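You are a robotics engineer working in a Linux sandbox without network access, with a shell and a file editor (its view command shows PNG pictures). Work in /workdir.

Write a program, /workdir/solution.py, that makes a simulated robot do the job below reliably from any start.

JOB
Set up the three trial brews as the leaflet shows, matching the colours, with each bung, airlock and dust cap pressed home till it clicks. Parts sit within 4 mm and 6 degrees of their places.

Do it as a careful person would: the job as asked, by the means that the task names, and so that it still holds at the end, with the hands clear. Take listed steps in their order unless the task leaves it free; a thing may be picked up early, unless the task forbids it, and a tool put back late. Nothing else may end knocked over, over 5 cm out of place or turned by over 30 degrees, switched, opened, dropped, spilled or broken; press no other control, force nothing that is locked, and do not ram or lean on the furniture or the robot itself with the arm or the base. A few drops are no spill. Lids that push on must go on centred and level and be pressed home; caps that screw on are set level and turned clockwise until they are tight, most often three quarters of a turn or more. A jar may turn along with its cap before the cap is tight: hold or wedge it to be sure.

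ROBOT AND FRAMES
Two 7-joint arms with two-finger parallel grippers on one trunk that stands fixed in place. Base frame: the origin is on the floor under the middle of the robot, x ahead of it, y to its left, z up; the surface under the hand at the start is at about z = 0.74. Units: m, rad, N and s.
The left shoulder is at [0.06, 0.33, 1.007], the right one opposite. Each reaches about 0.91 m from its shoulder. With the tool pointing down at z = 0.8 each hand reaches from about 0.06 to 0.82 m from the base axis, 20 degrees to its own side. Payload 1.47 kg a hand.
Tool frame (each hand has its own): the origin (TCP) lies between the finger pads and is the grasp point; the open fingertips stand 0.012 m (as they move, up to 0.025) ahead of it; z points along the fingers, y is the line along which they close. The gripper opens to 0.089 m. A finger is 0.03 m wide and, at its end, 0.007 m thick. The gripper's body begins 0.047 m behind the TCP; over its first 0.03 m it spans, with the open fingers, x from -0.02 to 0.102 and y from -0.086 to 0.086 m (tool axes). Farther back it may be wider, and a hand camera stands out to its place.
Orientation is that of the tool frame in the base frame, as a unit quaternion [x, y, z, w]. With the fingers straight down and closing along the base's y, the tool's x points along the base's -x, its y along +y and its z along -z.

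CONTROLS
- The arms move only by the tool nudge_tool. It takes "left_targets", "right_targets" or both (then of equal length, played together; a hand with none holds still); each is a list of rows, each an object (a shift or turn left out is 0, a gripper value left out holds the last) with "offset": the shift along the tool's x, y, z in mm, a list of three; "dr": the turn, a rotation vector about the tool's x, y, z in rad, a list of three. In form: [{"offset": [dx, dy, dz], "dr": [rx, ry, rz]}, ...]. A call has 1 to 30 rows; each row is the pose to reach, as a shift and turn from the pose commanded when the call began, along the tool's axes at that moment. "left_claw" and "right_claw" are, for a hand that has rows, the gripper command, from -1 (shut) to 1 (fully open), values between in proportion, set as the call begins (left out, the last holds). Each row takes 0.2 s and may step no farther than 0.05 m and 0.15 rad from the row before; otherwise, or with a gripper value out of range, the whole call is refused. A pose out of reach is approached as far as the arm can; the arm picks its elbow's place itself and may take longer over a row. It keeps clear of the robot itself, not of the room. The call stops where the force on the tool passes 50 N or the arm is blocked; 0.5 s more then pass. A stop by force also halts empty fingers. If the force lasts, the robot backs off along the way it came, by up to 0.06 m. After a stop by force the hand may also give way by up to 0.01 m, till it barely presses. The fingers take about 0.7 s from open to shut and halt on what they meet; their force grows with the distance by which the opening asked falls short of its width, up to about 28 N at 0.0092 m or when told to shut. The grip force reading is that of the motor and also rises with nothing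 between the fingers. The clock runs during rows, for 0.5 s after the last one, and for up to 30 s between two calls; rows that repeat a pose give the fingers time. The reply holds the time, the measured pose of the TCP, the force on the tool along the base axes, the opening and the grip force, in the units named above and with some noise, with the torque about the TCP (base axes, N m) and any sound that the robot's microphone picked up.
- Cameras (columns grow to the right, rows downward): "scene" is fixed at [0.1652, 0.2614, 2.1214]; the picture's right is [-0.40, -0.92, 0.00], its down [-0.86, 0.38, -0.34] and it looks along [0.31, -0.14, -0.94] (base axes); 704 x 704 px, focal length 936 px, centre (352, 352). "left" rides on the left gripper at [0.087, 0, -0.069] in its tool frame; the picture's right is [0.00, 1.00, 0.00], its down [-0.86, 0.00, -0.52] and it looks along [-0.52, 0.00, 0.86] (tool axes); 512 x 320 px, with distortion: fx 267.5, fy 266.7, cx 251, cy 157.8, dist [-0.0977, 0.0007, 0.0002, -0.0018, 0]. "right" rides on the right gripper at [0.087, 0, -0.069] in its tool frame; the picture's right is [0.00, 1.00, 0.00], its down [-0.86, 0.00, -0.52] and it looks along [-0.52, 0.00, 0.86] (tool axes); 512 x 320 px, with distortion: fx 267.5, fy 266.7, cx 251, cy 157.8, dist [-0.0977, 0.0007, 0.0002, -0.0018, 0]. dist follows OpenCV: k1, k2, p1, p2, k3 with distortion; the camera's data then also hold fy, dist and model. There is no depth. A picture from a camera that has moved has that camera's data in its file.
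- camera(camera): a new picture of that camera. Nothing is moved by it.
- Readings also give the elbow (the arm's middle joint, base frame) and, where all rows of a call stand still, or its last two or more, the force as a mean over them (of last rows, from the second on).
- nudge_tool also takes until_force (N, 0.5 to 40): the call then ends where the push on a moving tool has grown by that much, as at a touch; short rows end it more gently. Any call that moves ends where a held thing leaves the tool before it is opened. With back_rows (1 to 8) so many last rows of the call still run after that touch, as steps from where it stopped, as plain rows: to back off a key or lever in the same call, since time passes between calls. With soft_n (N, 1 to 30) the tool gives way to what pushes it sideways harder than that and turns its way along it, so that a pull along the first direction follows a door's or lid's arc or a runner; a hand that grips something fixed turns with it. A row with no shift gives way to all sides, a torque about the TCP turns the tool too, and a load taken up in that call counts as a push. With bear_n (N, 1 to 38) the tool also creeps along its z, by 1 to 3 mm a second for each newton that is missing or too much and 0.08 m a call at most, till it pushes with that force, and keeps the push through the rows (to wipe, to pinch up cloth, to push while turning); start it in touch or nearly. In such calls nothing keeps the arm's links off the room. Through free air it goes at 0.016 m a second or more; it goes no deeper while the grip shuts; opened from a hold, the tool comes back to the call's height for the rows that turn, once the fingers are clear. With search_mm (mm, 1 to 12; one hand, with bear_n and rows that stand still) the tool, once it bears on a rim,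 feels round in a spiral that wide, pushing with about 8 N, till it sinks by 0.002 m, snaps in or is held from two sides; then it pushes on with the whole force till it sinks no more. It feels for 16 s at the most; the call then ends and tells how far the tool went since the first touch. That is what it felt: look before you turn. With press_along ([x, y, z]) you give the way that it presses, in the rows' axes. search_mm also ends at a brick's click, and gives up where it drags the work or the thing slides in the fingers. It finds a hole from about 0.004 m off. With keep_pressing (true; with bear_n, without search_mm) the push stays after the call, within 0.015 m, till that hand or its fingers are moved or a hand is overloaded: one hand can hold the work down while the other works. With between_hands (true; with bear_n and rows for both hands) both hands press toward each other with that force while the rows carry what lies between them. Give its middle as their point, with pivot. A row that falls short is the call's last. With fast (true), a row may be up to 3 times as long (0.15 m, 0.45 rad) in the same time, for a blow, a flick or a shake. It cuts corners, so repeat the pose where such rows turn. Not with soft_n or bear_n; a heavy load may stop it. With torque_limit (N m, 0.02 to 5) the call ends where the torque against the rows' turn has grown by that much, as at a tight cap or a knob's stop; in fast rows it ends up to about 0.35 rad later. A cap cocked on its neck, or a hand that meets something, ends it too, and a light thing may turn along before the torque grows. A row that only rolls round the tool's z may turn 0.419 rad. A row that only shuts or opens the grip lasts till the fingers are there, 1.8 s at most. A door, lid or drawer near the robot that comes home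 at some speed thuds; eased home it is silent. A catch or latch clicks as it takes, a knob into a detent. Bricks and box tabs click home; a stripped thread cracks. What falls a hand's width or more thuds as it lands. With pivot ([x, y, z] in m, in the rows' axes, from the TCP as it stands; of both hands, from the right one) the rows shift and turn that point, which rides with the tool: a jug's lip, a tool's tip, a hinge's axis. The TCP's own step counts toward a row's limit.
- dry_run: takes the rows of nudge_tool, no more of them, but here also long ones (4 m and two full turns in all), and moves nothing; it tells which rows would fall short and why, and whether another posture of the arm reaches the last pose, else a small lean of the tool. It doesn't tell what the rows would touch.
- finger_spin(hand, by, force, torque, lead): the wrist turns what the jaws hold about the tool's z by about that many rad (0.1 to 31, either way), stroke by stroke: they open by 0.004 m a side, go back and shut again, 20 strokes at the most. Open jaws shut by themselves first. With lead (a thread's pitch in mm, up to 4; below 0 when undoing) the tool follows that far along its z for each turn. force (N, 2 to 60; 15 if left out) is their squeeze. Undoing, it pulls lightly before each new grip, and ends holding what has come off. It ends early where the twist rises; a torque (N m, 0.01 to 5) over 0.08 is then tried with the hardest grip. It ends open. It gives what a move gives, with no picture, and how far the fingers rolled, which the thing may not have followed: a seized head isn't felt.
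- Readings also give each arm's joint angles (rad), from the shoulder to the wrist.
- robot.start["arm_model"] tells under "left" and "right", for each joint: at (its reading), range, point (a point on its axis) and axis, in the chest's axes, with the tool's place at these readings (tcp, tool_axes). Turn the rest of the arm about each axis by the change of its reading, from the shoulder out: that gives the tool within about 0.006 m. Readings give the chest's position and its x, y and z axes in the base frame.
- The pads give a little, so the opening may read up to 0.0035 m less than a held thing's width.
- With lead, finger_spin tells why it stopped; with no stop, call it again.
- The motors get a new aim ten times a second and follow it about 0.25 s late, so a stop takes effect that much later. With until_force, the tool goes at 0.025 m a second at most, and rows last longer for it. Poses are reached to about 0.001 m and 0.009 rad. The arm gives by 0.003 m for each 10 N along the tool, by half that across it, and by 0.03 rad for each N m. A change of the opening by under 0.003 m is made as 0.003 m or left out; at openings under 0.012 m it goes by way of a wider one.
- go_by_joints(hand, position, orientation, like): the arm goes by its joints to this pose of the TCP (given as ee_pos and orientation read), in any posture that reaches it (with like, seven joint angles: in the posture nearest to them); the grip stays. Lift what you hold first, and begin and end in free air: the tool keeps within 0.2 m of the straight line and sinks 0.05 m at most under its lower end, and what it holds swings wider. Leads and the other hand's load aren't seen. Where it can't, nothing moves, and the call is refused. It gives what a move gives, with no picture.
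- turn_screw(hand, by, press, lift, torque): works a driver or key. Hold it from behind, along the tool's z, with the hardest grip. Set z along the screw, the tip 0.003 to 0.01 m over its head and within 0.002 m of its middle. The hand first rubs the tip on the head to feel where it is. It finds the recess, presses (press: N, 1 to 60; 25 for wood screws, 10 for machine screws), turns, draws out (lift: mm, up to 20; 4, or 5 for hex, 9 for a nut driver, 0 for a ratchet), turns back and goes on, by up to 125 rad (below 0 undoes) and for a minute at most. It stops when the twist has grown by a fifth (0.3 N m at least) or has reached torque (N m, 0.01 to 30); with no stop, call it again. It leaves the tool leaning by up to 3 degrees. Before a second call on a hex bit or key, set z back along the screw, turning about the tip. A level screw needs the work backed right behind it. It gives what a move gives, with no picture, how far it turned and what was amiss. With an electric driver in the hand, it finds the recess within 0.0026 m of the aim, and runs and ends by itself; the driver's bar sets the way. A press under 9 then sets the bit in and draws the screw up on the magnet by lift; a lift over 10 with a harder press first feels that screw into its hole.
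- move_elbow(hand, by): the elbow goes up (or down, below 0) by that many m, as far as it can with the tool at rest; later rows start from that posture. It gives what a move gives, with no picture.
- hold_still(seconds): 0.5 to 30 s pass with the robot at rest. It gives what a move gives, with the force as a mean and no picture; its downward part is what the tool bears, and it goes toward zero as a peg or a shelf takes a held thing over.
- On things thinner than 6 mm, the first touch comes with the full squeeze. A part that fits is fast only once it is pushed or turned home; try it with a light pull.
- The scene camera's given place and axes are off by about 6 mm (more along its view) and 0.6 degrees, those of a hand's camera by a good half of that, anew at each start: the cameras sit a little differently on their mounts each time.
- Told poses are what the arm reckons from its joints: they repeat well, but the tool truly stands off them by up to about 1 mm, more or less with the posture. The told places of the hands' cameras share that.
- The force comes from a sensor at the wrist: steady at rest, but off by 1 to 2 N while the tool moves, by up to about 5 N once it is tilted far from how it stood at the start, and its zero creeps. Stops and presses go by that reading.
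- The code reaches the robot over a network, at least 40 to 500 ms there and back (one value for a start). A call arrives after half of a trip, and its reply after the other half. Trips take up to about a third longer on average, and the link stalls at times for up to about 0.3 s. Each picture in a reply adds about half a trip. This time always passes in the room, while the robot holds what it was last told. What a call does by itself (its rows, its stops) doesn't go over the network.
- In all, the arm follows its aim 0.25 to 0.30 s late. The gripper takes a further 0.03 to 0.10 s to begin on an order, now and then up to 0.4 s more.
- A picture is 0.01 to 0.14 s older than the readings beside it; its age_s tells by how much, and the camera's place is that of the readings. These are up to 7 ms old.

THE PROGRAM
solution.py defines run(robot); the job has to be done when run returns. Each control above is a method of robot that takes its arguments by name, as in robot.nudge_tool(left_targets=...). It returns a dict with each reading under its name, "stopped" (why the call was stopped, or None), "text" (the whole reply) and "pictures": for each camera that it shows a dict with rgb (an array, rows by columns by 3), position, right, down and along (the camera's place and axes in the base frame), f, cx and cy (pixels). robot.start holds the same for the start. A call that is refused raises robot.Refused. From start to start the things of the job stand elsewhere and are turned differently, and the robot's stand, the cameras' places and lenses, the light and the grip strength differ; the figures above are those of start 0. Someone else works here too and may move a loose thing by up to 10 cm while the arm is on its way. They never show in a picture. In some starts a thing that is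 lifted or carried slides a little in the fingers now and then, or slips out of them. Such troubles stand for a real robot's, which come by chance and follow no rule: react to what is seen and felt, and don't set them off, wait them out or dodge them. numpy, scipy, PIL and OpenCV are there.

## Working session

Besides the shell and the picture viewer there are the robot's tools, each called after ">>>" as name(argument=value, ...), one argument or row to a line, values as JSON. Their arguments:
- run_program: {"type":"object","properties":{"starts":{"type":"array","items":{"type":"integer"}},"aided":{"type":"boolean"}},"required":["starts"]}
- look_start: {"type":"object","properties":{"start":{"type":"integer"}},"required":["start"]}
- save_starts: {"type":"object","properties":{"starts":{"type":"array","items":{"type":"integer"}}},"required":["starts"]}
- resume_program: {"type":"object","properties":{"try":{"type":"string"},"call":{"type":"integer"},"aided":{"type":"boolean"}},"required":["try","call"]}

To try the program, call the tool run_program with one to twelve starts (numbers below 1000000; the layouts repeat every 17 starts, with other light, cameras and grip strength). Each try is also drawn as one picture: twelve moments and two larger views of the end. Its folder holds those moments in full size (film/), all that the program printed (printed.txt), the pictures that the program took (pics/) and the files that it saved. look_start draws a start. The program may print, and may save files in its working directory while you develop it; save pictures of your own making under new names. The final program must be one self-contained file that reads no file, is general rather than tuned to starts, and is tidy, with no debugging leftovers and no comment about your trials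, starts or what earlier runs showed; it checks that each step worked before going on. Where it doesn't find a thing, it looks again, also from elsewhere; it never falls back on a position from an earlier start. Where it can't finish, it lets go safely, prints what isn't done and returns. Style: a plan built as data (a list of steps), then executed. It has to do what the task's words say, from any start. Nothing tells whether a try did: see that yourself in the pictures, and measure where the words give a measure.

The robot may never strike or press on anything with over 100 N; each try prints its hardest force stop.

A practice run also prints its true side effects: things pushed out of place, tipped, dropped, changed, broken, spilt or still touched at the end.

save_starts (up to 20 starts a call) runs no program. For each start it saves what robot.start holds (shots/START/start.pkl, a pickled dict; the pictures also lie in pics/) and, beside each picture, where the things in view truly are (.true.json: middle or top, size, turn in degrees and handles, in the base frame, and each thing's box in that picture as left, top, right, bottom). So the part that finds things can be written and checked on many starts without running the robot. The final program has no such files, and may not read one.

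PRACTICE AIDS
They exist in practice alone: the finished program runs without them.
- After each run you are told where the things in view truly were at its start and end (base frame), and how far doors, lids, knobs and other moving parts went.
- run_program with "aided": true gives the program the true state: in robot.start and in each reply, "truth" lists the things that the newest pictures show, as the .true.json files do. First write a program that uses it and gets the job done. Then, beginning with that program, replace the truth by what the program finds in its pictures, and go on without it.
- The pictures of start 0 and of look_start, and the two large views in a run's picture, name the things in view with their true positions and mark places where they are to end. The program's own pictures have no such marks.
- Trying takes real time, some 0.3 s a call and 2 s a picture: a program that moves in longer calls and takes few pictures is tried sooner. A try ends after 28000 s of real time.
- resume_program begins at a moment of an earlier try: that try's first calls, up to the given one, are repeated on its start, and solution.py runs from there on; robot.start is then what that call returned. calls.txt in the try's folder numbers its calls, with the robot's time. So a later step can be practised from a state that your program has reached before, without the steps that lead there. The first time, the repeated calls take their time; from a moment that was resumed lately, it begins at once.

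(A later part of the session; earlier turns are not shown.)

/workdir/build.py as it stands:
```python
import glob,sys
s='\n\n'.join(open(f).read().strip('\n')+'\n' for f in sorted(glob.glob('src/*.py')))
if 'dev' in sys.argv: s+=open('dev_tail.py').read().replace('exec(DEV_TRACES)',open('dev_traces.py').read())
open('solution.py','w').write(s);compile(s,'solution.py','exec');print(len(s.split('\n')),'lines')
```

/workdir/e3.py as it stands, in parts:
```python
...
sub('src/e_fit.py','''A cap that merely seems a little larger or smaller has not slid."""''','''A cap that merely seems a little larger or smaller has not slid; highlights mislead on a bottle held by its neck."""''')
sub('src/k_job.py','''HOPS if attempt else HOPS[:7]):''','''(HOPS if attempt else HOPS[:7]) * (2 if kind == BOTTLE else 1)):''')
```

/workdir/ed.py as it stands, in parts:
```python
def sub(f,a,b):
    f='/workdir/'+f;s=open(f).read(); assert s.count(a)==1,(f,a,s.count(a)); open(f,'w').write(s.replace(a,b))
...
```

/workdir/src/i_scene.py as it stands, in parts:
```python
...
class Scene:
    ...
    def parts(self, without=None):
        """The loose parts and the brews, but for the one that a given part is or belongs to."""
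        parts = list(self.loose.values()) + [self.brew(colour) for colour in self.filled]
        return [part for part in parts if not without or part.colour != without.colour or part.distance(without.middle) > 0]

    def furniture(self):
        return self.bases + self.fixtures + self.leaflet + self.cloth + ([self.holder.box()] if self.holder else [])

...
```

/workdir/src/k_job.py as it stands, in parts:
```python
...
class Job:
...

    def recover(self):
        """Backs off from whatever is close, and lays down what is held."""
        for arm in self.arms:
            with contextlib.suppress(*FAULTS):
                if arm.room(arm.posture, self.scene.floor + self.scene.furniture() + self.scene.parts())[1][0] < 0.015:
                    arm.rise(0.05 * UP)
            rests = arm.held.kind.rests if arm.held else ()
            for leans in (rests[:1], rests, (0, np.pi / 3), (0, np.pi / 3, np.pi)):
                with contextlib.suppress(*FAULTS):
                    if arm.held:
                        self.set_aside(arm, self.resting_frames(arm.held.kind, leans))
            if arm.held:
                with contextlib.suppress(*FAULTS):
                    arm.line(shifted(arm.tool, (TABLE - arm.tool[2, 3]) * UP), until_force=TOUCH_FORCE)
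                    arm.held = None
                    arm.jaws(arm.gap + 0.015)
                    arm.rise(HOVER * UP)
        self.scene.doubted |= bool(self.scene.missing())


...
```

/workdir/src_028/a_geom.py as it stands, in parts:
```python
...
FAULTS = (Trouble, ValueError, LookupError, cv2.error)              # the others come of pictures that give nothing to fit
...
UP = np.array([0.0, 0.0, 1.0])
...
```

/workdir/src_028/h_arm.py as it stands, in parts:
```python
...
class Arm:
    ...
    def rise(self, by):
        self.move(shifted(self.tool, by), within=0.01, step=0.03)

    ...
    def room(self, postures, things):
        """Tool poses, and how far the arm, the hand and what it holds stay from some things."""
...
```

```bash
cd /workdir && cat src/h_arm.py src/j_plan.py
```

```text
# ----------------------------------------------------------------------------------------------
# Moving an arm
# ----------------------------------------------------------------------------------------------
WIDE_OPEN = 0.089
AMPLE_MARGIN, TIGHT_MARGIN = 0.04, 0.018                           # kept from things on the way
GRIPPER_BOXES = (((-0.021, -0.05, -0.075), (0.021, 0.05, -0.043)), ((-0.038, -0.05, -0.15), (0.038, 0.05, -0.075)),
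                 ((-0.058, -0.017, -0.114), (-0.03, 0.017, -0.078)))
GRIPPER_BALLS = ((0.093, 0, -0.079, 0.026), (0.07, 0, -0.096, 0.016), (0.05, 0, -0.11, 0.016), (0, -0.05, -0.165, 0.02),
                 (0, 0, -0.17, 0.048), (0, 0, -0.21, 0.048), (0, 0, -0.25, 0.048), (0, 0, -0.28, 0.05))


@lru_cache
def hand_balls(millimetres):
    """Balls (x, y, z, radius) that cover the hand at an opening, in the tool frame."""
    boxes = finger_boxes(millimetres / 1000) + list(GRIPPER_BOXES)
    covers = [(0.009, 0.0), (0.014, 0.001), (0.02, 0.003), (0.03, 0.004)] * 2 + [(0.03, 0.008)] * 3
    return np.vstack([grid(*(np.linspace(a, b, 2 + int((b - a) / spacing)) for a, b in zip(*box)), [radius])
                      for box, (spacing, radius) in zip(boxes, covers)] + [GRIPPER_BALLS])


def hand_room(things, tools, gap, enough, tips_only=False):
    """How far the hand stays from some things at each of many poses."""
    balls = hand_balls(round(1000 * gap))
    balls = balls[balls[:, 3] == 0] if tips_only else balls
    return np.concatenate([clearance(things, apply(tools[i:i + 200], balls[:, :3]), balls[:, 3], enough)
                           for i in range(0, len(tools), 200)] + [[]])


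class Arm:
    """One arm with its gripper and camera."""

    def __init__(self, robot, readings, hand):
        self.robot, self.readings, self.hand = robot, readings, hand
        chest = pose(np.array(readings["chest axes"]).T, readings["chest position"])
        self.kinematics = Kinematics(readings["arm_model"][hand], chest)
        self.picture = readings["pictures"][hand]
        self.camera = Camera(self.picture, self.tool)
        self.parked = self.kinematics.solve(pose(leaning(0.0, 0.0), self.kinematics.shoulder + (0.22, 0, 0.12))[None])[0][0]
        self.held = None            # the part in the jaws, in the tool frame
        self.clicks = 0

    @property
    def tool(self):
        return pose(Rotation.from_quat(self.read("orientation")).as_matrix(), self.read("ee_pos"))

    @property
    def posture(self):
        return np.array(self.read("joint angles"))

    @property
    def gap(self):
        return min(max(self.read("finger_gap"), 0.0), WIDE_OPEN)

    @property
    def force(self):
        return np.array(self.read("force"))

    def read(self, name):
        return self.readings[f"{self.hand}_{name}"]

    def call(self, control, **arguments):
        """Runs a control and takes up its readings. Returns why it was stopped, if it was."""
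        try:
            reply = getattr(self.robot, control)(**arguments)
        except self.robot.Refused as refusal:
            raise NoWay(f"a move was refused ({refusal})") from refusal
        self.readings.update(reply)
        self.clicks += (reply.get("heard") or "").count("snap")
        stopped = reply.get("stopped") or ""
        if self.held and ("left the tool" in stopped or self.gap < 0.004):
            lost, self.held = self.held, None
            raise Trouble(f"the {lost} slipped out of the fingers")
        return "" if "left the tool" in stopped else stopped

    def nudge(self, rows, **options):
        return self.call("nudge_tool", **{f"{self.hand}_targets": rows}, **options)

    def jaws(self, gap):
        self.nudge([{"offset": [0, 0, 0]}], **{f"{self.hand}_claw": float(np.clip(2 * gap / WIDE_OPEN - 1, -1, 1))})

    def line(self, goal, step=0.02, **options):
        """Goes straight towards a pose. Returns why it was stopped, if it was."""
        change = np.linalg.inv(self.tool) @ goal
        shift, swing = change[:3, 3], turn_of(change[:3, :3])
        count = int(np.clip(np.ceil(max(norm(shift) / step, norm(swing) / 0.1)), 1, 30))
        return self.nudge([{"offset": (1000 * share * shift).tolist(), "dr": (share * swing).tolist()}
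                           for share in np.arange(1, count + 1) / count], **options)

    def move(self, goal, within=0.001, step=0.02):
        """Goes straight to a pose through free air."""
        for _ in range(3):
            stopped = self.line(goal, step)
            if stopped:
                raise Trouble(f"the hand was stopped ({stopped})")
            if norm(self.tool[:3, 3] - goal[:3, 3]) < within:
                return

    def rise(self, by):
        self.move(shifted(self.tool, by), within=0.01, step=0.03)

    def view(self):
        """The latest picture."""
        return View(self.camera, self.picture, self.tool, self.gap)

    def look(self):
        self.call("hold_still", seconds=0.5)
        self.call("camera", camera=self.hand)
        self.picture = self.readings["pictures"][self.hand]
        view = self.view()
        view.paint()
        return view

    def links(self, postures):
        """Tool poses, and balls that cover the arm from the elbow to the wrist."""
        tools, points, axes = self.kinematics.forward(postures)
        elbow, wrist = points[:, 3], points[:, 5]
        middles = [elbow + share * (wrist - elbow) for share in (0, 0.25, 0.5, 0.75)]
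        middles += [wrist + side * 0.05 * axes[:, 5] for side in (-1, 1)]
        return tools, np.stack(middles, 1), np.array([0.085, 0.08, 0.07, 0.07, 0.068, 0.068])

    def body(self, posture):
        """The whole arm as something to keep clear of."""
        tools, middles, radii = self.links(posture)
        upper = np.linspace(self.kinematics.shoulder, middles[0, 0], 4)
        hand = apply(tools[0], np.array([[0, 0, -0.02], [0.03, 0, -0.1], [0, 0, -0.19], [0, 0, -0.27]]))
        return Balls(np.vstack([middles[0], upper, hand]), np.r_[radii, [0.09] * 4, 0.09, 0.1, 0.07, 0.07])

    def room(self, postures, things):
        """Tool poses, and how far the arm, the hand and what it holds stay from some things."""
        tools, middles, radii = self.links(postures)
        rooms = [clearance(things, middles, radii), hand_room(things, tools, self.gap, 0.06)]
        if self.held:
            middles, radii = self.held.balls()
            rooms.append(clearance(things, apply(tools, middles), radii))
        return tools, np.min(rooms, 0)

    def waypoints(self, start, goal):
        """Postures through which a way between two postures may lead."""
        ends, random = self.kinematics.forward([start, goal])[0], np.random.default_rng(round(self.readings["clock"]))
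        tools, seeds = [], []
        for share, rise, back in itertools.product((0, 0.25, 0.5, 0.75, 1), (0.05, 0.13, 0.24), (0, 0.25)):
            tool = blend(*ends, share)
            towards = (self.kinematics.shoulder - tool[:3, 3]) * (1, 1, 0)
            tools.append(shifted(tool, rise * UP + back * (towards + random.normal(0, 0.05, 3))))
            seeds.append(start + share * (goal - start))
        postures, reached = self.kinematics.follow(np.array(tools), seeds)
        return np.vstack([postures[reached], self.parked])

    def route(self, goal, things, margin):
        """Postures that lead to a goal clear of some things, with an open bottle kept about upright; none if there is no way."""
        nodes = np.vstack([self.posture, goal, self.waypoints(self.posture, goal)])
        ends, rooms = self.room(nodes[:2], things)

        def leans(tools):
            return angle_between(tools[:, :3, :3] @ self.held.axis, UP) if self.held and self.held.kind.liquid else np.zeros(1)

        def passable(start, end):
            tools, room = self.room(np.linspace(start, end, 4 + int(np.abs(end - start).max() / 0.05)), things)
            away = norm(tools[:, None, :3, 3] - ends[:, :3, 3])
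            needed = np.minimum((np.minimum(rooms - 0.002, 0.7 * rooms) + 0.25 * away).min(1), margin)
            return np.all(room >= needed) and leans(tools).max() <= leans(ends).max() + 0.4

        lengths, checked = cdist(nodes, nodes) + 0.3, set()
        for _ in range(150):
            distances, onward = dijkstra(lengths, indices=1, return_predecessors=True)
            if np.isinf(distances[0]):
                break
            path = [0]
            while path[-1] != 1:
                path.append(onward[path[-1]])
            for i, j in zip(path, path[1:]):
                if (i, j) not in checked and not passable(nodes[i], nodes[j]):
                    lengths[i, j] = lengths[j, i] = np.inf
                    break
                checked.add((i, j))
            else:
                return list(nodes[path[1:]])
        return []

    def swing(self, start, goal):
        """Goes by the joints to a posture; in shorter legs where the tool would sag, stray or turn far, or where it is refused."""
        tools = self.kinematics.forward(np.linspace(start, goal, 21))[0]
        places, turning = tools[:, :3, 3], np.abs(goal - start).max()
        strays = norm(places - np.linspace(places[0], places[-1], len(places))).max() > 0.12
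        if not strays and turning < 2.2 and places[:, 2].min() > places[(0, -1), 2].min() - 0.03:
            with contextlib.suppress(NoWay):
                stopped = self.call("go_by_joints", hand=self.hand, position=places[-1].tolist(), like=goal.tolist(),
                                    orientation=Rotation.from_matrix(tools[-1, :3, :3]).as_quat().tolist())
                if stopped:
                    raise Trouble(f"the arm was stopped ({stopped})")
                return
        if turning < 0.2:
            return self.move(tools[-1], within=0.01)
        self.swing(start, (start + goal) / 2)
        self.swing((start + goal) / 2, goal)

    def travel(self, goal, things):
        if norm((self.kinematics.forward(goal)[0][0] - self.tool).ravel()) > 0.015:
            route = self.route(goal, things, AMPLE_MARGIN) or self.route(goal, things, TIGHT_MARGIN)
            if not route:
                raise NoWay("there is no clear way for the arm")
            for posture in route:
                self.swing(self.posture, posture)
# ----------------------------------------------------------------------------------------------
# Planning how to take, set down and see a part
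# ----------------------------------------------------------------------------------------------
SPINS = pose(turn(circle(24)[:, None] * UP))
OPENINGS = ((0.016, 0.0), (0.008, 0.7))                             # wider than the part, and the cost of that
TOUCHING = 0.0015                                                   # the least room for the hand
HOVER = 0.075                                                       # how far over its goal the hand stops to look
PRESSING_GAP = 0.022


@dataclass(eq=False)
class Hold:
    tool: np.ndarray        # in the part's frame
    width: float
    use: int
    cost: float
    family: tuple           # holds that differ only by a shift


@dataclass(eq=False)
class Reach:
    """A tool pose, and how an arm gets there: from a posture, straight along a way."""
    arm: Arm
    tool: np.ndarray
    way: np.ndarray         # from the goal back to where it begins
    posture: np.ndarray
    opening: float
    cost: float
    hold: Hold = None


def contact(tools, grip):
    """For tool poses round a part's axis: how long a line the pads touch of a cylinder, and the height of its middle."""
    low, high, radius, _ = grip
    heights = np.arange(low + 0.0005, high, 0.001)
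    points = apply(np.linalg.inv(tools), grid((-0.004, 0.004), [0], heights))
    depth = fingertip(2 * radius) - points[..., 2]
    touched = ((np.abs(points[..., 0]) < 0.016) & (depth > 0) & (depth < 0.034)).reshape(len(tools), 2, -1).all(1)
    return 0.001 * touched.sum(1), touched @ heights / np.maximum(touched.sum(1), 1)


@lru_cache
def holds(kind):
    """The ways in which the jaws can hold a kind of part."""
    found, below = [], Part.standing(BELOW[kind], "", (kind.sinks - BELOW[kind].height) * UP)
    whole = Part.standing(kind, "", np.zeros(3))
    for grip, degrees, side, aside in itertools.product(kind.grips, range(0, 181, 15), (1, -1), np.arange(-0.012, 0.013, 0.004)):
        low, high, radius, use = grip
        axes = leaning(0.0, np.radians(degrees), side)
        tools = pose(axes, grid([aside], [0], np.arange(low - 0.02, high + 0.02, (high - low) / 12)) - axes[:, 2] * (fingertip(2 * radius) - 0.015))
        length, middle = contact(tools, grip)
        cost = (1.5 * (1 - np.minimum(length / min(high - low, 0.024), 1)) + 15 * np.abs(middle - (low + high) / 2)
                + 20 * abs(aside) + 0.5 * (degrees / 90) ** 2 + 0.2 * (side < 0))
        possible = (length > 0.0055) & (hand_room([whole], tools, 2 * radius + 0.008, 0.01) > TOUCHING)
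        seats = possible & (hand_room([below], tools, 2 * radius, 0.01) > TOUCHING) & (degrees <= 90) & (use != FOR_SHIFTING)
        for chosen, own_use in ((seats, use), (possible & (use != FOR_UPRIGHT) & ~seats.any(), FOR_SHIFTING)):
            found += [Hold(tools[i], 2 * radius, own_use, cost[i], (low, degrees, side)) for i in np.flatnonzero(chosen)]
    if kind.height < WIDE_OPEN - 0.01:
        for side, aside, depth in itertools.product((1, -1), (-0.008, 0, 0.008), (0.006, 0.011)):
            axes = np.array([[0, 0, 1], [side, 0, 0], [0, side, 0]])
            tool = pose(axes, whole.middle - axes @ (aside, 0, fingertip(kind.height) - depth))
            found.append(Hold(tool, kind.height, FOR_SHIFTING, 1.2 + 30 * abs(aside) - 30 * depth, ("ends", side)))
    return found


@lru_cache
def presses(kind):
    """Tool poses, in a part's frame, with the fingertips on the middle of its top."""
    leans = np.radians((0, 15, 30, 45))
    return [Hold(pose(axes, kind.height * UP - axes @ (-0.016 * (lean > 0), 0, fingertip(PRESSING_GAP))), PRESSING_GAP,
                 FOR_ALL, 2 * lean + 0.3 * (lean > 0), (lean,)) for lean, axes in zip(leans, leaning(0.0, leans))]


def rate(arm, tools, ways, costs, groups, width, opening, things, floor, close):
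    """Adds to the costs of tool poses, and gives the postures at the start of their ways.

    The hand keeps well clear of the things, and just clear of the floor and what is close to it on purpose.
    Costs turn infinite where a pose can't be reached, or where its group has better ones."""
    postures = np.zeros((len(tools), 7))

    def judge(test, kept=len(tools)):
        order = np.lexsort((costs, groups))
        costs[order[np.arange(len(order)) - np.searchsorted(groups[order], groups[order]) >= kept]] = np.inf
        alive = np.flatnonzero(np.isfinite(costs))
        if len(alive):
            costs[alive] += test(alive)

    def penalty(room, ample):
        return np.where(room > TOUCHING, ramp(room, ample, TOUCHING) ** 2, np.inf)

    def reachable(alive):
        there, strain = arm.kinematics.solve(tools[alive], 2)
        postures[alive], reached = arm.kinematics.follow(shifted(tools[alive], ways[alive]), there, 6)
        room = np.minimum(*(clearance(things + floor, *arm.links(ends)[1:]) for ends in (there, postures[alive])))
        return np.where(reached, strain + arm.kinematics.strain(postures[alive]) / 2, np.inf) + penalty(room, 0.04)

    def along_way(alive):
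        poses = [shifted(tools[alive], share * ways[alive]) for share in (0, 0.2, 0.5, 1)]
        return (2 * penalty(np.min([hand_room(things, at, opening, 0.012) for at in poses], 0), 0.012)
                + penalty(np.min([hand_room(floor + close, at, opening, 0.004) for at in poses], 0), 0.0035))

    judge(lambda alive: np.where((tools[alive, 2, 2] < 0.24) & (np.abs(tools[alive, 2, 1]) < 0.55), 2 * np.abs(tools[alive, 2, 1]), np.inf))
    judge(lambda alive: penalty(hand_room(floor, tools[alive], width, 0.004, tips_only=True), 0.0035))
    judge(lambda alive: 0.5 * penalty(hand_room(things, tools[alive], opening, 0.008, tips_only=True), 0.008), kept=40)
    judge(along_way, kept=4)
    judge(reachable, kept=2)
    return postures


def fingertips(tools, gap):
    return apply(tools, grid([0], (-gap / 2, gap / 2), [fingertip(gap)]))


def reaches(arm, frames, options, things, floor, close, openings=OPENINGS, shunned=()):
    """The best way to reach each of some holds on a part that may be at any of some frames, the best first.

    The fingertips keep off the shunned places if they can."""
    best = {}
    for width, (spare, extra) in itertools.product({hold.width for hold in options}, openings):
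        own = [hold for hold in options if hold.width == width]
        if min((reach.cost for reach in best.values()), default=np.inf) < extra + 0.5 and extra:
            continue
        tools = (frames @ np.array([hold.tool for hold in own])[:, None]).reshape(-1, 4, 4)
        across = tools[:, :3, 1]
        ways, opening = HOVER * unit(UP - across * across[:, 2:]), min(width + spare, WIDE_OPEN)
        families = np.unique([str(hold.family) for hold in own], return_inverse=True)[1]
        groups = (families[:, None] * len(frames) + np.arange(len(frames))).ravel()
        costs = np.repeat([hold.cost + extra for hold in own], len(frames))
        for place in shunned:
            costs += 1.5 * ramp(norm(fingertips(tools, width) - place), 0.025, 0.005).sum(1)
        postures = rate(arm, tools, ways, costs, groups, width, opening, things, floor, close)
        costs += 0.1 * norm(postures - arm.posture)
        for i in np.flatnonzero(np.isfinite(costs)):
            hold = own[i // len(frames)]
            if hold not in best or costs[i] < best[hold].cost:
                best[hold] = Reach(arm, tools[i], ways[i], postures[i], opening, costs[i], hold)
    return sorted(best.values(), key=lambda reach: reach.cost)


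def best_of_families(found, count=2):
    chosen = []
    for reach in found:
        if sum(other.hold.family == reach.hold.family for other in chosen) < count:
            chosen.append(reach)
    return chosen


def viewpoints(arm, points, things, blockers, like=None):
    """Postures from which the camera has some points in plain sight, with their costs and the directions of sight.

    Those are best in which the tool is turned like a given pose: the camera then errs as it does on the held part."""
    if arm.held and arm.held.kind.liquid:
        axis = arm.tool[:3, :3] @ arm.held.axis
        axes = SPINS[:, :3, :3] @ turn(unit(np.cross(axis, UP)) * angle_between(axis, UP)) @ arm.tool[:3, :3]
    else:
        axes = leaning(*grid(circle(12), np.radians((-20, 0, 25, 50, 70))).T)
    middle, eye = points.mean(0), arm.camera.on_tool[:3, 3]
    distance = 0.17 + min(norm(points - middle).max(), 0.07)
    spots = np.array([(0.5, 0.36), (0.25, 0.36), (0.75, 0.36), (0.5, 0.2)])
    sights = arm.camera.sight(spots * arm.camera.shape[::-1]) @ arm.camera.on_tool[:3, :3].T
    targets = np.vstack([eye + far * sights for far in distance + np.array((0, 0.06, 0.12))])
    tools = pose(axes[:, None], middle - np.einsum("aij,tj->ati", axes, targets)).reshape(-1, 4, 4)
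    slant = angle_between(middle - apply(tools, eye), -UP)
    costs = 3 * (slant - 0.7) ** 2 + np.where(slant > 1.1, np.inf, 0)
    if like is not None:
        across = unit(like[:3, 1] * (1, 1, 0))
        shifts = grid(np.arange(-3, 4) * 0.03, np.arange(-3, 4) * 0.04, np.arange(-2, 3) * 0.035)
        tools = np.concatenate([tools, shifted(like, shifts @ np.array([across, np.cross(UP, across), UP]))])
        costs = np.r_[costs + 3, 4 * norm(shifts)]
    view, eyes = arm.view(), apply(tools, eye)
    view = masked(view, [arm.held.moved(view.tool)] if arm.held else [])
    seen = sample(cv2.erode(view.open, np.ones((15, 15)), borderValue=0), view.project(apply(view.tool @ np.linalg.inv(tools), points)))
    usable = np.flatnonzero(np.isfinite(costs) & (seen.mean(1) > 0.4))
    if not len(usable):
        return np.zeros((0, 7)), np.zeros(0), np.zeros((0, 3))
    lines = points[:, None] + (eyes[usable, None, None] - points[:, None]) * np.linspace(0.1, 0.7, 7)[:, None]
    seen = seen[usable] * (clearance(blockers, lines, enough=0.004) > 0.002)
    postures, strain = arm.kinematics.solve(tools[usable], 2)
    rays = middle - eyes[usable]
    costs = costs[usable] + strain + 8 * (norm(rays) - distance) + 5 * (1 - seen.mean(1))
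    usable = np.flatnonzero(costs < 10)
    usable = usable[arm.room(postures[usable], things)[1] > 0.02] if len(usable) else usable
    return postures[usable], costs[usable], unit(rays[usable])
```

```bash
cd /workdir && cat q22.py && cat mock/91.txt | head -60 && echo ------ && cat mock/112.txt | head -60
```

```text
import sys;seed=int(sys.argv[1]);sys.argv=['x']
exec(open('mock.py').read())
import functools;print=functools.partial(print,file=sys.stderr)
class Halt(BaseException): pass
tr=Arm.travel
def travel(arm,goal,things):
    try: tr(arm,goal,things)
    except NoWay:
        if arm.held: raise
        print('from',arm.hand,arm.posture,'\n  to',goal,'held',arm.held)
        tools,rooms=arm.room(np.linspace(arm.posture,goal,21),things)
        print('rooms',rooms.round(3));print('z',tools[:,2,3].round(2))
        if arm.held: print('lean',angle_between(tools[:,:3,:3]@arm.held.axis,UP).round(2))
        print('ways',len(arm.waypoints(arm.posture,goal)))
        if arm.held and arm.held.kind.liquid:
            h=arm.held;arm.held=replace(h,kind=replace(BOTTLE,liquid=False));print('without lean limit',len(arm.route(goal,things,TIGHT_MARGIN)));arm.held=h
        for k in range(4):
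            arm.readings['clock']+=7;print('again',len(arm.route(goal,things,TIGHT_MARGIN)))
        raise Halt()
Arm.travel=travel
try: trial(seed)
except Halt: pass
take yellow airlock [ 0.713 -0.359  0.756] r fam('ends', 1) c2.7(h1.3) lean45 az-0 op88
aside yellow airlock [ 0.29  -0.245  0.755]
take red bottle [0.574 0.526 0.769] l fam(0.04, 75, 1) c0.5(h0.3) lean15 az-88 op74
TROUBLE NoWay there is no clear way for the arm ['fit', 'place', 'insert', 'send', 'travel']
aside red bottle [ 0.335 -0.415  0.807]
TROUBLE Trouble there is no way to look at the red bottle ['fit', 'place', 'prepare', 'inspect']
TROUBLE Trouble there is no way to look at the yellow bottle ['fit', 'place', 'prepare', 'inspect']
TROUBLE Trouble there is no way to look at the yellow bottle ['fit', 'place', 'prepare', 'inspect']
take blue bottle [0.601 0.351 0.818] l fam(0.116, 0, 1) c0.1(h0.0) lean0 az0 op48
take red bottle [ 0.335 -0.415  0.807] r fam(0.116, 15, -1) c0.3(h0.2) lean15 az165 op48
take yellow bottle [0.541 0.248 0.818] l fam(0.116, 0, 1) c0.2(h0.0) lean0 az0 op48
take red bung [ 0.454 -0.156  0.764] l fam(0.014, 0, 1) c0.4(h0.2) lean0 az0 op46
MOVED yellow bung [ 0.472 -0.404  0.754]
take yellow bung [ 0.472 -0.404  0.754] r fam(0.014, 0, 1) c0.4(h0.2) lean0 az0 op46
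take blue bung [ 0.458 -0.304  0.764] r fam(0.014, 0, 1) c0.4(h0.3) lean0 az0 op46
take blue airlock [ 0.676 -0.06   0.754] r fam(0.024, 90, -1) c2.0(h0.9) lean0 az178 op46
take yellow airlock [ 0.29  -0.245  0.755] l fam(0.024, 90, -1) c3.0(h0.9) lean15 az-30 op46
take red airlock [ 0.449 -0.221  0.766] r fam(0.024, 75, -1) c1.0(h0.7) lean14 az66 op46
take blue dust cap [ 0.481 -0.371  0.754] r fam(0.0, 0, 1) c0.8(h0.4) lean27 az83 op52
take red dust cap [ 0.556 -0.208  0.756] r fam(0.0, 0, 1) c0.5(h0.4) lean0 az0 op52
take yellow dust cap [ 0.526 -0.275  0.756] r fam(0.0, 0, 1) c0.5(h0.4) lean0 az0 op52------
take red airlock [ 0.915 -0.367  0.757] r fam('ends', -1) c5.9(h1.3) lean45 az-1 op80
aside red airlock [0.455 0.245 0.755]
take blue airlock [ 0.897 -0.289  0.76 ] r fam(0.024, 105, 1) c2.7(h0.8) lean38 az12 op46
aside blue airlock [ 0.445 -0.25   0.755]
take blue bottle [0.649 0.453 0.767] l fam(0.04, 75, 1) c0.9(h0.3) lean13 az-98 op74
take yellow bottle [0.645 0.06  0.783] l fam(0.04, 90, 1) c1.9(h0.5) lean21 az-141 op74
TROUBLE Trouble there is no way to look at the yellow dot ['fit', 'place', 'insert', 'aim', 'inspect']
aside yellow bottle [0.435 0.095 0.769]
take yellow bottle [0.435 0.095 0.769] r fam(0.04, 75, 1) c0.9(h0.4) lean15 az90 op74
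TROUBLE NoWay there is no clear way for the arm ['fit', 'place', 'insert', 'send', 'travel']
aside yellow bottle [0.435 0.095 0.807]
TROUBLE Trouble there is no way to look at the red bottle ['fit', 'place', 'prepare', 'inspect']
TROUBLE Trouble there is no way to look at the red bottle ['fit', 'place', 'prepare', 'inspect']
TROUBLE Trouble there is no way to look at the red bottle ['fit', 'place', 'prepare', 'inspect']
TROUBLE Trouble there is no way to look at the red bottle ['fit', 'place', 'prepare', 'inspect']
take yellow bottle [0.435 0.095 0.807] r fam(0.116, 15, 1) c0.2(h0.0) lean15 az-0 op48
take red bottle [0.746 0.335 0.818] l fam(0.116, 45, 1) c0.4(h0.1) lean45 az-60 op48
take red bung [ 0.642 -0.284  0.764] r fam(0.014, 45, 1) c1.2(h0.9) lean45 az0 op46
take yellow bung [ 0.692 -0.294  0.764] r fam(0.014, 15, 1) c0.6(h0.5) lean15 az-45 op46
take blue bung [ 0.683 -0.462  0.764] r fam(0.014, 0, 1) c0.4(h0.2) lean0 az0 op46
take red airlock [0.455 0.245 0.755] l fam(0.024, 90, -1) c0.9(h0.8) lean0 az59 op46
take blue airlock [ 0.445 -0.25   0.755] r fam(0.024, 75, 1) c0.7(h0.5) lean15 az-90 op46
take yellow airlock [ 0.823 -0.158  0.756] r fam(0.024, 60, -1) c1.3(h0.8) lean30 az1 op46
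take blue dust cap [ 0.745 -0.247  0.755] r fam(0.0, 30, 1) c1.2(h0.7) lean7 az9 op52
take red dust cap [ 0.751 -0.308  0.756] r fam(0.0, 45, 1) c1.7(h1.0) lean45 az0 op52
take yellow dust cap [ 0.766 -0.464  0.756] r fam(0.0, 30, 1) c1.4(h1.0) lean30 az15 op52
```

```bash
cd /workdir && cat mock.py
```

```text
# python3 mock.py seed0 seed1 : the planner on recombined layouts, with perfect sight and a kinematic robot
import os;os.environ['OMP_NUM_THREADS']=os.environ['OPENBLAS_NUM_THREADS']='1'
exec(open('lay.py').read())
import sys,io,traceback
cv2.setNumThreads(1)
LAY=[pickle.load(open(f'v/lay_{n}.pkl','rb')) for n in range(17)]
def corner(S): return np.array([FLOOR_PLAN[S['table']].min(0)[0],FLOOR_PLAN[S['table']].max(0)[1],0])
def box_points(b): return apply(b.frame,grid(*(np.linspace(-h,h,12) for h in b.half[:2]),[0]))
def make(seed):
    R=np.random.default_rng(seed)
    while True:
        t,a,b,c=R.integers(17,size=4);T,A,B,C=(LAY[i] for i in (t,a,b,c))
        if a in (1,3,11,13): b,B=a,A
        def mover(S,about,j):
            f=pose(position=about)@level(np.r_[R.normal(0,0.008*j,2),R.normal(0,0.03*j)])@pose(position=-about)
            return pose(position=corner(T)-corner(S))@f
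        ba=max(A['floor'][1:],key=lambda b:b[0][1,3]);bc=min(C['floor'][1:],key=lambda b:b[0][1,3])
        fa=mover(A,ba[0][:3,3]*(1,1,0),1);fb=fa if a in (1,3,11,13) else mover(B,B['holder'][0][:3,3]*(1,1,0),2);fc=mover(C,bc[0][:3,3]*(1,1,0),1)
        M=lambda f,b:Box(f@b[0],b[1])
        holder=Holder(fb@B['holder'][0],B['holder'][1])
        floor=[Box(*T['floor'][0]),M(fa,ba),M(fc,bc)];fix=[M(fc,b) for b in C['fixtures'][:-3]]+[Box(*b) for b in T['fixtures'][-3:]]
        leaflet=[M(fc,b) for b in C['leaflet']];cloth=[M(fc,b) for b in LAY[0 if not C['cloth'] else c]['cloth']] if C['cloth'] else []
        parts=[Part(KN[k],col,m,ax).moved(fa) for k,col,m,ax in A['loose'] if k=='bottle']
        perm={k.name:dict(zip(COLOURS,R.permutation(COLOURS))) for k in KINDS}
        parts+=[Part(KN[k],str(perm[k][col]),m,ax).moved(fc) for k,col,m,ax in C['loose'] if k!='bottle']
        hp=box_points(holder.box())*(1,1,0)+0.745*UP
        if clearance(floor[1:]+leaflet,hp[None])[0]<0.002: continue
        if any(clearance([holder.box()],*(lambda m,r:(m[None],r))(*p.balls()))[0]<0.0 for p in parts if not(p.kind==BOTTLE and 0.3<p.lean<1.4)): continue
        break
    f=Fake();f.start=pickle.load(open(f'shots/{t}/start.pkl','rb'));job=Job(f);s=job.scene
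    s.floor,s.fixtures,s.leaflet,s.cloth,s.table,s.holder=floor,fix,leaflet,cloth,T['table'],holder
    s.loose={(p.kind,p.colour):p for p in parts};s.doubted=False
    for arm in job.arms: put(arm,arm.parked)
    W.R=R;W.log=[];W.job=job;W.name=f'{seed} t{t} a{a} b{b} c{c}';W.n=0
    keys=list(s.loose)
    W.moved=keys[R.integers(12)] if R.random()<0.6 else None
    W.slips=keys[R.integers(12)] if R.random()<0.5 else None;W.slip_after=R.integers(1,6)
    W.lost=None;W.first=draw(s,W.name)
    return job
class W: pass
def log(*a): W.log.append(' '.join(map(str,a)))
def put(arm,q,tool=None):
    tool=arm.kinematics.forward(q)[0][0] if tool is None else tool
    arm.readings.update({f'{arm.hand}_joint angles':list(q),f'{arm.hand}_ee_pos':tool[:3,3],f'{arm.hand}_orientation':Rotation.from_matrix(tool[:3,:3]).as_quat()})
    arm.readings['clock']+=2
def free(part,s):
    m,r=part.balls()
    i=((part.middle[:2]-FLOOR_PLAN[0,0,:2])/CELL).astype(int)
    return ndimage.binary_erosion(s.table,iterations=8)[i[0],i[1]] and clearance(s.floor[1:]+s.furniture()+[p for p in s.parts() if (p.kind,p.colour)!=(part.kind,part.colour)],m[None],r-0.0015)[0]>0
def grounded(part,s):
    for z in (TABLE,BOARD_TOP):
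        p=replace(part,middle=part.middle+(z-part.lowest+0.0005)*UP)
        if free(p,s) and (z==TABLE or min(b.distance(p.middle*(1,1,0)+0.745*UP) for b in s.floor[1:])<0): return p
def drop(arm):
    part=arm.held.moved(arm.tool);s=W.job.scene
    for k in range(200):
        ax=heading(W.R.uniform(0,7)) if part.kind!=CAP and (part.kind!=BUNG or W.R.random()<.7) else UP*W.R.choice([-1,1])
        p=grounded(Part(part.kind,part.colour,part.middle+np.r_[W.R.normal(0,0.04+k*0.0005,2),0],ax),s)
        if p: break
    arm.held=None;W.lost=p;W.slips=None;log('SLIP',p,p.middle)
    raise Trouble(f'the {part} slipped')
def line(arm,goal,step=0.02,**o):
    q=arm.posture;start=arm.tool
    for sh in (0.25,0.5,0.75,1):
        q2,ok=arm.kinematics.follow(blend(start,goal,sh)[None],[q]);q=q2[0]
    if not ok[0]: log('short line',norm(arm.kinematics.forward(q)[0][0,:3,3]-goal[:3,3]).round(3))
    put(arm,q,goal);return ''
def swing(arm,start,goal):
    if arm.held and (arm.held.kind,arm.held.colour)==W.slips:
        W.slip_after-=1
        if W.slip_after<=0: put(arm,start+W.R.random()*(goal-start));drop(arm)
    put(arm,goal)
def jaws(arm,gap): arm.readings[f'{arm.hand}_finger_gap']=min(gap,WIDE_OPEN)
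Arm.line,Arm.swing,Arm.jaws=line,swing,jaws
def view(arm):
    cam=arm.tool@arm.camera.on_tool
    return View(arm.camera,dict(rgb=None,right=cam[:3,0],down=cam[:3,1],along=cam[:3,2],position=cam[:3,3]),arm.tool,arm.gap)
Arm.view=Arm.look=view
Calibration.solve=lambda s:None
Job.look_past=lambda job,arm:masked(arm.view(),[arm.held.moved(arm.tool)] if arm.held else [])
def survey(job):
    if W.lost: job.scene.loose[W.lost.kind,W.lost.colour]=W.lost;W.lost=None
    job.scene.doubted=False
    for arm in job.arms: jaws(arm,WIDE_OPEN)
Job.survey=survey;PLAN[0]=replace(PLAN[0],action=survey)
def review(s,views,part):
    key=part.kind,part.colour
    if key==W.moved:
        W.moved=None
        for k in range(50):
            f=level(np.r_[0,0,W.R.normal(0,0.3)])
            p=grounded(Part(part.kind,part.colour,part.middle+W.R.uniform(.04,.1)*heading(W.R.uniform(0,7)),f[:3,:3]@part.axis),s)
            if p and (part.lean<0.1 and part.kind!=AIRLOCK or part.lean>1.1): s.loose[key]=p;log('MOVED',p,p.middle);break
Scene.review=review
def follow(s,views,kind,colour):
    if kind!=BOTTLE: return s.holder.content(BELOW[kind],colour)
    marks=[s.holder.dot(c) for c in COLOURS]+[s.holder.content(IN_WELL,c) for c in s.filled]
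    if sum(any(unit(v.eye-m.middle)[2]>0.2 for v in showing([unblocked(v,m,marks[3:]) for v in views],m.middle)) for m in marks)<2: raise Trouble('holder not seen')
Scene.follow=follow
def take(job,part,views,reach):
    arm=reach.arm;log('take',part,part.middle,describe(reach))
    arm.jaws(reach.opening);job.send(arm,reach.posture);arm.line(reach.tool);arm.jaws(reach.hold.width-(0.005 if part.kind==BUNG else 0.001))
    inside=part.moved(np.linalg.inv(arm.tool));axis = unit(inside.axis * (1, 0, 1)) if abs(inside.axis[1]) < 0.7 else unit(inside.axis * (0, 1, 0))
    arm.held=replace(inside,middle=inside.middle*(1,0,1),axis=axis);del job.scene.loose[part.kind,part.colour];arm.rise(HOVER*UP)
Job.take=take
def set_aside(job,arm,goals):
    reach=job.replan(arm,goals,[]);job.send(arm,reach.posture);arm.line(reach.tool)
    part=arm.held.moved(arm.tool);part=replace(part,middle=part.middle+(TABLE-part.lowest)*UP);log('aside',part,part.middle)
    job.scene.loose[part.kind,part.colour]=part;job.let_go(reach)
Job.set_aside=set_aside
Job.enter=lambda job,arm,seated,kind,hops:(arm.line(seated),True)[1]
Job.push=lambda job,arm,seated,force:force==PRESS_FORCE or W.R.random()<0.8
def examine(job,arm,kind,colour):
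    job.inspect(arm,job.scene.brew(colour),3);return job.scene.seat(kind,colour)
Job.examine=examine
_recover=Job.recover
def recover(job):
    e=sys.exc_info()[1];log('TROUBLE',type(e).__name__,e,[f.name for f in traceback.extract_tb(e.__traceback__)][1:]);_recover(job)
Job.recover=recover
_Job=Job
def trial(seed):
    global Job
    Job=_Job;job=make(seed);Job=lambda robot:job;out=io.StringIO();t=time.process_time()
    with contextlib.redirect_stdout(out): run(None)
    Job=_Job;bad=[l for l in out.getvalue().split('\n') if l.startswith('Not done')]
    tr=[l for l in W.log if l.startswith('TROUBLE') and 'slipped' not in l]
    print(W.name,'FAIL' if bad else 'ok',f'{time.process_time()-t:.0f}s takes',sum(l.startswith('take') for l in W.log),'short',sum(l.startswith('short') for l in W.log),'troubles',len(tr),sorted(set(l[16:] for l in tr))[:2],flush=True)
    open(f'mock/{seed}.txt','w').write('\n'.join(W.log+bad))
    if bad or tr: cv2.imwrite(f'mock/{seed}.png',np.hstack([W.first,draw(job.scene,'end')]))
    return job
if sys.argv[0].endswith('mock.py'):
    os.makedirs('mock',exist_ok=True)
    for seed in (map(int,sys.argv[1].split(',')) if len(sys.argv)==2 else range(int(sys.argv[1]),int(sys.argv[2]))): trial(seed)
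```

```bash
cd /workdir && sed 's/if arm.held: raise/if not arm.held: raise/' q22.py > q23.py && (timeout 280 python3 q22.py 91 2>&1 | tail -20 > o0.txt & timeout 280 python3 q23.py 91 2>&1 | tail -20 > o1.txt; wait); cat o0.txt; echo ----; cat o1.txt
```

```text
Setback in trying to seat the red bottle: there is no clear way for the arm
from left [ 0.988  0.917  0.123  1.336  1.849  0.734 -2.303] 
  to [ 0.104 -0.836 -0.053  2.244 -0.04   1.732  0.061] held None
rooms [0.019 0.027 0.022 0.022 0.029 0.028 0.034 0.051 0.06  0.06  0.06  0.06  0.06  0.06  0.06  0.06  0.06  0.06  0.06  0.06  0.06 ]
z [0.88 0.92 0.95 0.99 1.02 1.04 1.07 1.08 1.1  1.11 1.12 1.13 1.13 1.14 1.14 1.14 1.14 1.13 1.13 1.13 1.13]
ways 31
again 0
again 0
again 0
again 0
----
from left [-0.564  0.39   0.044  2.224  1.242  1.439 -2.619] 
  to [ 1.826  0.503 -0.095  2.016 -0.554  1.819  2.775] held red bottle
rooms [ 0.023 -0.001 -0.006  0.003  0.006  0.013  0.008  0.018 -0.003 -0.004  0.009  0.009  0.017  0.032  0.035  0.037  0.041  0.036  0.023  0.024  0.035]
z [0.87 0.87 0.86 0.85 0.85 0.84 0.84 0.83 0.83 0.82 0.82 0.82 0.82 0.82 0.83 0.83 0.84 0.84 0.85 0.86 0.87]
lean [0.   0.27 0.54 0.82 1.09 1.36 1.62 1.88 2.1  2.29 2.39 2.37 2.23 2.03 1.78 1.5  1.22 0.92 0.62 0.31 0.  ]
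ways 21
without lean limit 2
again 0
again 0
again 0
again 0
```

```bash
cd /workdir && cat ed.py && python3 - <<'E'
from ed import *
sub('src/k_job.py','''    def recover(self):
        """Backs off from whatever is close, and lays down what is held."""
        for arm in self.arms:
            with contextlib.suppress(*FAULTS):
                if arm.room(arm.posture, self.scene.floor + self.scene.furniture() + self.scene.parts())[1][0] < 0.015:
                    arm.rise(0.05 * UP)
''','''    def recover(self):
        """Backs off from whatever is close, and lays down what is held."""
        for arm in self.arms:
            with contextlib.suppress(*FAULTS):
                if arm.room(arm.posture, self.scene.floor + self.scene.furniture() + self.scene.parts())[1][0] < 0.025:
                    arm.rise(0.05 * UP)
''')
E
(timeout 500 python3 mock.py 91,23 > o0.txt 2>&1 & timeout 500 python3 mock.py 112,112 > o1.txt 2>&1; wait); cat o0.txt o1.txt; head -12 mock/91.txt; head -16 mock/112.txt
```

```text
def sub(f,a,b):
    f='/workdir/'+f;s=open(f).read(); assert s.count(a)==1,(f,a,s.count(a)); open(f,'w').write(s.replace(a,b))
def cut(f,a,b,new):
    "replace from the start of a up to the start of b"
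    f='/workdir/'+f;s=open(f).read(); assert s.count(a)==1,(f,a); i=s.index(a);j=s.index(b,i+1) if b else len(s); open(f,'w').write(s[:i]+new+s[j:])
91 t12 a4 b6 c15 ok 178s takes 14 short 0 troubles 2 ["ere is no clear way for the arm ['fit', 'place', 'insert', 'send', 'travel']", "there is no way to look at the red bottle ['fit', 'place', 'prepare', 'inspect']"]
23 t0 a11 b11 c10 ok 45s takes 15 short 0 troubles 0 []
112 t3 a1 b1 c14 ok 99s takes 16 short 0 troubles 3 ["ere is no clear way for the arm ['fit', 'place', 'insert', 'send', 'travel']", "there is no way to look at the red bottle ['fit', 'place', 'prepare', 'inspect']"]
112 t3 a1 b1 c14 ok 98s takes 16 short 0 troubles 3 ["ere is no clear way for the arm ['fit', 'place', 'insert', 'send', 'travel']", "there is no way to look at the red bottle ['fit', 'place', 'prepare', 'inspect']"]
take yellow airlock [ 0.713 -0.359  0.756] r fam('ends', 1) c2.7(h1.3) lean45 az-0 op88
aside yellow airlock [ 0.29  -0.245  0.755]
take red bottle [0.574 0.526 0.769] l fam(0.04, 75, 1) c0.5(h0.3) lean15 az-88 op74
TROUBLE NoWay there is no clear way for the arm ['fit', 'place', 'insert', 'send', 'travel']
aside red bottle [ 0.335 -0.415  0.807]
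TROUBLE Trouble there is no way to look at the red bottle ['fit', 'place', 'prepare', 'inspect']
take yellow bottle [0.541 0.248 0.818] l fam(0.116, 0, 1) c0.2(h0.0) lean0 az0 op48
take blue bottle [0.601 0.351 0.818] l fam(0.116, 0, 1) c0.1(h0.0) lean0 az0 op48
take red bottle [ 0.335 -0.415  0.807] r fam(0.116, 15, -1) c0.3(h0.2) lean15 az165 op48
take red bung [ 0.454 -0.156  0.764] r fam(0.014, 0, 1) c0.3(h0.2) lean0 az0 op46
MOVED yellow bung [ 0.472 -0.404  0.754]
take yellow bung [ 0.472 -0.404  0.754] r fam(0.014, 0, 1) c0.4(h0.2) lean0 az0 op46
take red airlock [ 0.915 -0.367  0.757] r fam('ends', -1) c5.9(h1.3) lean45 az-1 op80
aside red airlock [0.455 0.245 0.755]
take blue airlock [ 0.897 -0.289  0.76 ] r fam(0.024, 105, 1) c2.7(h0.8) lean38 az12 op46
aside blue airlock [ 0.445 -0.25   0.755]
take blue bottle [0.649 0.453 0.767] l fam(0.04, 75, 1) c0.9(h0.3) lean13 az-98 op74
take yellow bottle [0.645 0.06  0.783] l fam(0.04, 90, 1) c1.9(h0.5) lean21 az-141 op74
TROUBLE Trouble there is no way to look at the yellow dot ['fit', 'place', 'insert', 'aim', 'inspect']
aside yellow bottle [0.435 0.095 0.769]
take yellow bottle [0.435 0.095 0.769] r fam(0.04, 75, 1) c0.9(h0.4) lean15 az90 op74
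TROUBLE NoWay there is no clear way for the arm ['fit', 'place', 'insert', 'send', 'travel']
aside yellow bottle [0.435 0.095 0.807]
TROUBLE Trouble there is no way to look at the red bottle ['fit', 'place', 'prepare', 'inspect']
take red bottle [0.746 0.335 0.818] l fam(0.116, 45, 1) c0.4(h0.1) lean45 az-60 op48
take yellow bottle [0.435 0.095 0.807] l fam(0.116, 30, 1) c0.3(h0.1) lean30 az15 op48
take red bung [ 0.642 -0.284  0.764] r fam(0.014, 45, 1) c1.2(h0.9) lean45 az0 op46
take yellow bung [ 0.692 -0.294  0.764] r fam(0.014, 15, 1) c0.6(h0.5) lean15 az-45 op46
```

```bash
cd /workdir && python3 build.py && cp solution.py final_B.py && cp -r src src_031 && python3 -m pyflakes solution.py 2>&1 | head; grep -n "open(\|pickle\|truth\|print(" solution.py; sed -n 1,140p solution.py
```

```text
2209 lines
python3.13: No module named pyflakes
2202:            print(f"Setback in trying to {step.words}: {trouble}")
2208:            print(f"Not done: {step.words}", *troubles[step][-1:], sep="; ")
import contextlib
import copy
import itertools
from dataclasses import dataclass, replace
from functools import lru_cache

import cv2
import numpy as np
from scipy import ndimage
from scipy.sparse.csgraph import dijkstra
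from scipy.spatial import cKDTree
from scipy.spatial.distance import cdist
from scipy.spatial.transform import Rotation


class Trouble(Exception):
    """Something didn't work out; the step is tried again."""


class NoWay(Trouble):
    """A move can't be made; nothing has happened."""


FAULTS = (Trouble, ValueError, LookupError, cv2.error)              # the others come of pictures that give nothing to fit


# ----------------------------------------------------------------------------------------------
# Geometry
# ----------------------------------------------------------------------------------------------
UP = np.array([0.0, 0.0, 1.0])


def norm(v):
    return np.sqrt(np.einsum("...i,...i", v, v))


def unit(v):
    v = np.asarray(v, float)
    return v / np.maximum(norm(v), 1e-12)[..., None]


def turn(vector):
    """The matrix of a rotation vector."""
    return Rotation.from_rotvec(vector).as_matrix()


def turn_of(matrix):
    """The rotation vector of a matrix."""
    return Rotation.from_matrix(matrix).as_rotvec()


def angle_between(a, b):
    return np.arccos(np.clip(np.sum(unit(a) * unit(b), -1), -1, 1))


def heading(azimuth):
    azimuth = np.asarray(azimuth, float)
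    return np.stack([np.cos(azimuth), np.sin(azimuth), np.zeros_like(azimuth)], -1)


def pose(rotation=np.eye(3), position=(0, 0, 0)):
    rotation, position = np.asarray(rotation, float), np.asarray(position, float)
    out = np.zeros(np.broadcast_shapes(rotation.shape[:-2], position.shape[:-1]) + (4, 4))
    out[..., :3, :3], out[..., :3, 3], out[..., 3, 3] = rotation, position, 1
    return out


def level(spots, height=0.0):
    """The poses of things at (x, y, yaw)."""
    spots = np.asarray(spots, float)
    return pose(turn(spots[..., 2:] * UP), spots * (1, 1, 0) + height * UP)


def shifted(frame, by):
    return pose(frame[..., :3, :3], frame[..., :3, 3] + by)


def apply(frame, points):
    """Points given in a frame (or in each of many frames), in the frame's parent."""
    if np.ndim(points) == 1:
        return frame[..., :3, :3] @ points + frame[..., :3, 3]
    return points @ np.swapaxes(frame[..., :3, :3], -1, -2) + frame[..., None, :3, 3]


def blend(start, end, share):
    """The pose part of the way along the straight line from one pose to another."""
    swing = turn_of(start[:3, :3].T @ end[:3, :3])
    return pose(start[:3, :3] @ turn(swing * share), start[:3, 3] + share * (end[:3, 3] - start[:3, 3]))


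def grid(*ranges):
    """All combinations of the values in some ranges, as rows."""
    return np.stack(np.meshgrid(*ranges, indexing="ij"), -1).reshape(-1, len(ranges))


def circle(count):
    return np.arange(count) * 2 * np.pi / count


def ramp(values, zero, one):
    return np.clip((values - zero) / (one - zero), 0, 1)


def frame_along(axis):
    """A rotation whose z is the axis; its x is level."""
    axis = unit(axis)
    side = np.cross(UP, axis) if abs(axis[2]) < 0.9999 else np.cross([0.0, 1.0, 0.0], axis)
    side = unit(side)
    return np.stack([side, np.cross(axis, side), axis], -1)


def leaning(azimuth, lean, side=1):
    """Tool axes that point down but lean towards an azimuth, with the jaws closing level.

    The camera is on the upper side for side 1 and on the lower side for side -1."""
    azimuth, lean, side = np.broadcast_arrays(azimuth, lean, side)
    z = heading(azimuth) * np.sin(lean)[..., None] - UP * np.cos(lean)[..., None]
    y = -heading(azimuth + np.pi / 2) * side[..., None]
    return np.stack([np.cross(y, z), y, z], -1)


# ----------------------------------------------------------------------------------------------
# The things of the job. Round parts are stacks of cylinders (from, to, radius) above their foot.
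# ----------------------------------------------------------------------------------------------
COLOURS = ("red", "yellow", "blue")
HANDS = ("left", "right")
TABLE, BOARD_TOP, WELL_FLOOR, HOLDER_TOP = 0.74, 0.75, 0.754, 0.78
WELLS = np.array([[-0.09, 0, 0], [0, 0, 0], [0.09, 0, 0]])          # on the holder's top
DOT_OFFSET = np.array([0.033, -0.0363, 0])                          # from a well to its coloured dot


@dataclass(frozen=True)
class Kind:
    name: str
    painted: tuple          # what shows in colour
    solid: tuple            # the outer shape
    rims: tuple = ()        # circles (height, radius) that show as edges
    walls: tuple = ()       # cylinders whose sides show as edges
    grips: tuple = ()       # cylinders that the jaws may close on, each with its use
    rests: tuple = ()       # the leans at which it can be put down
```

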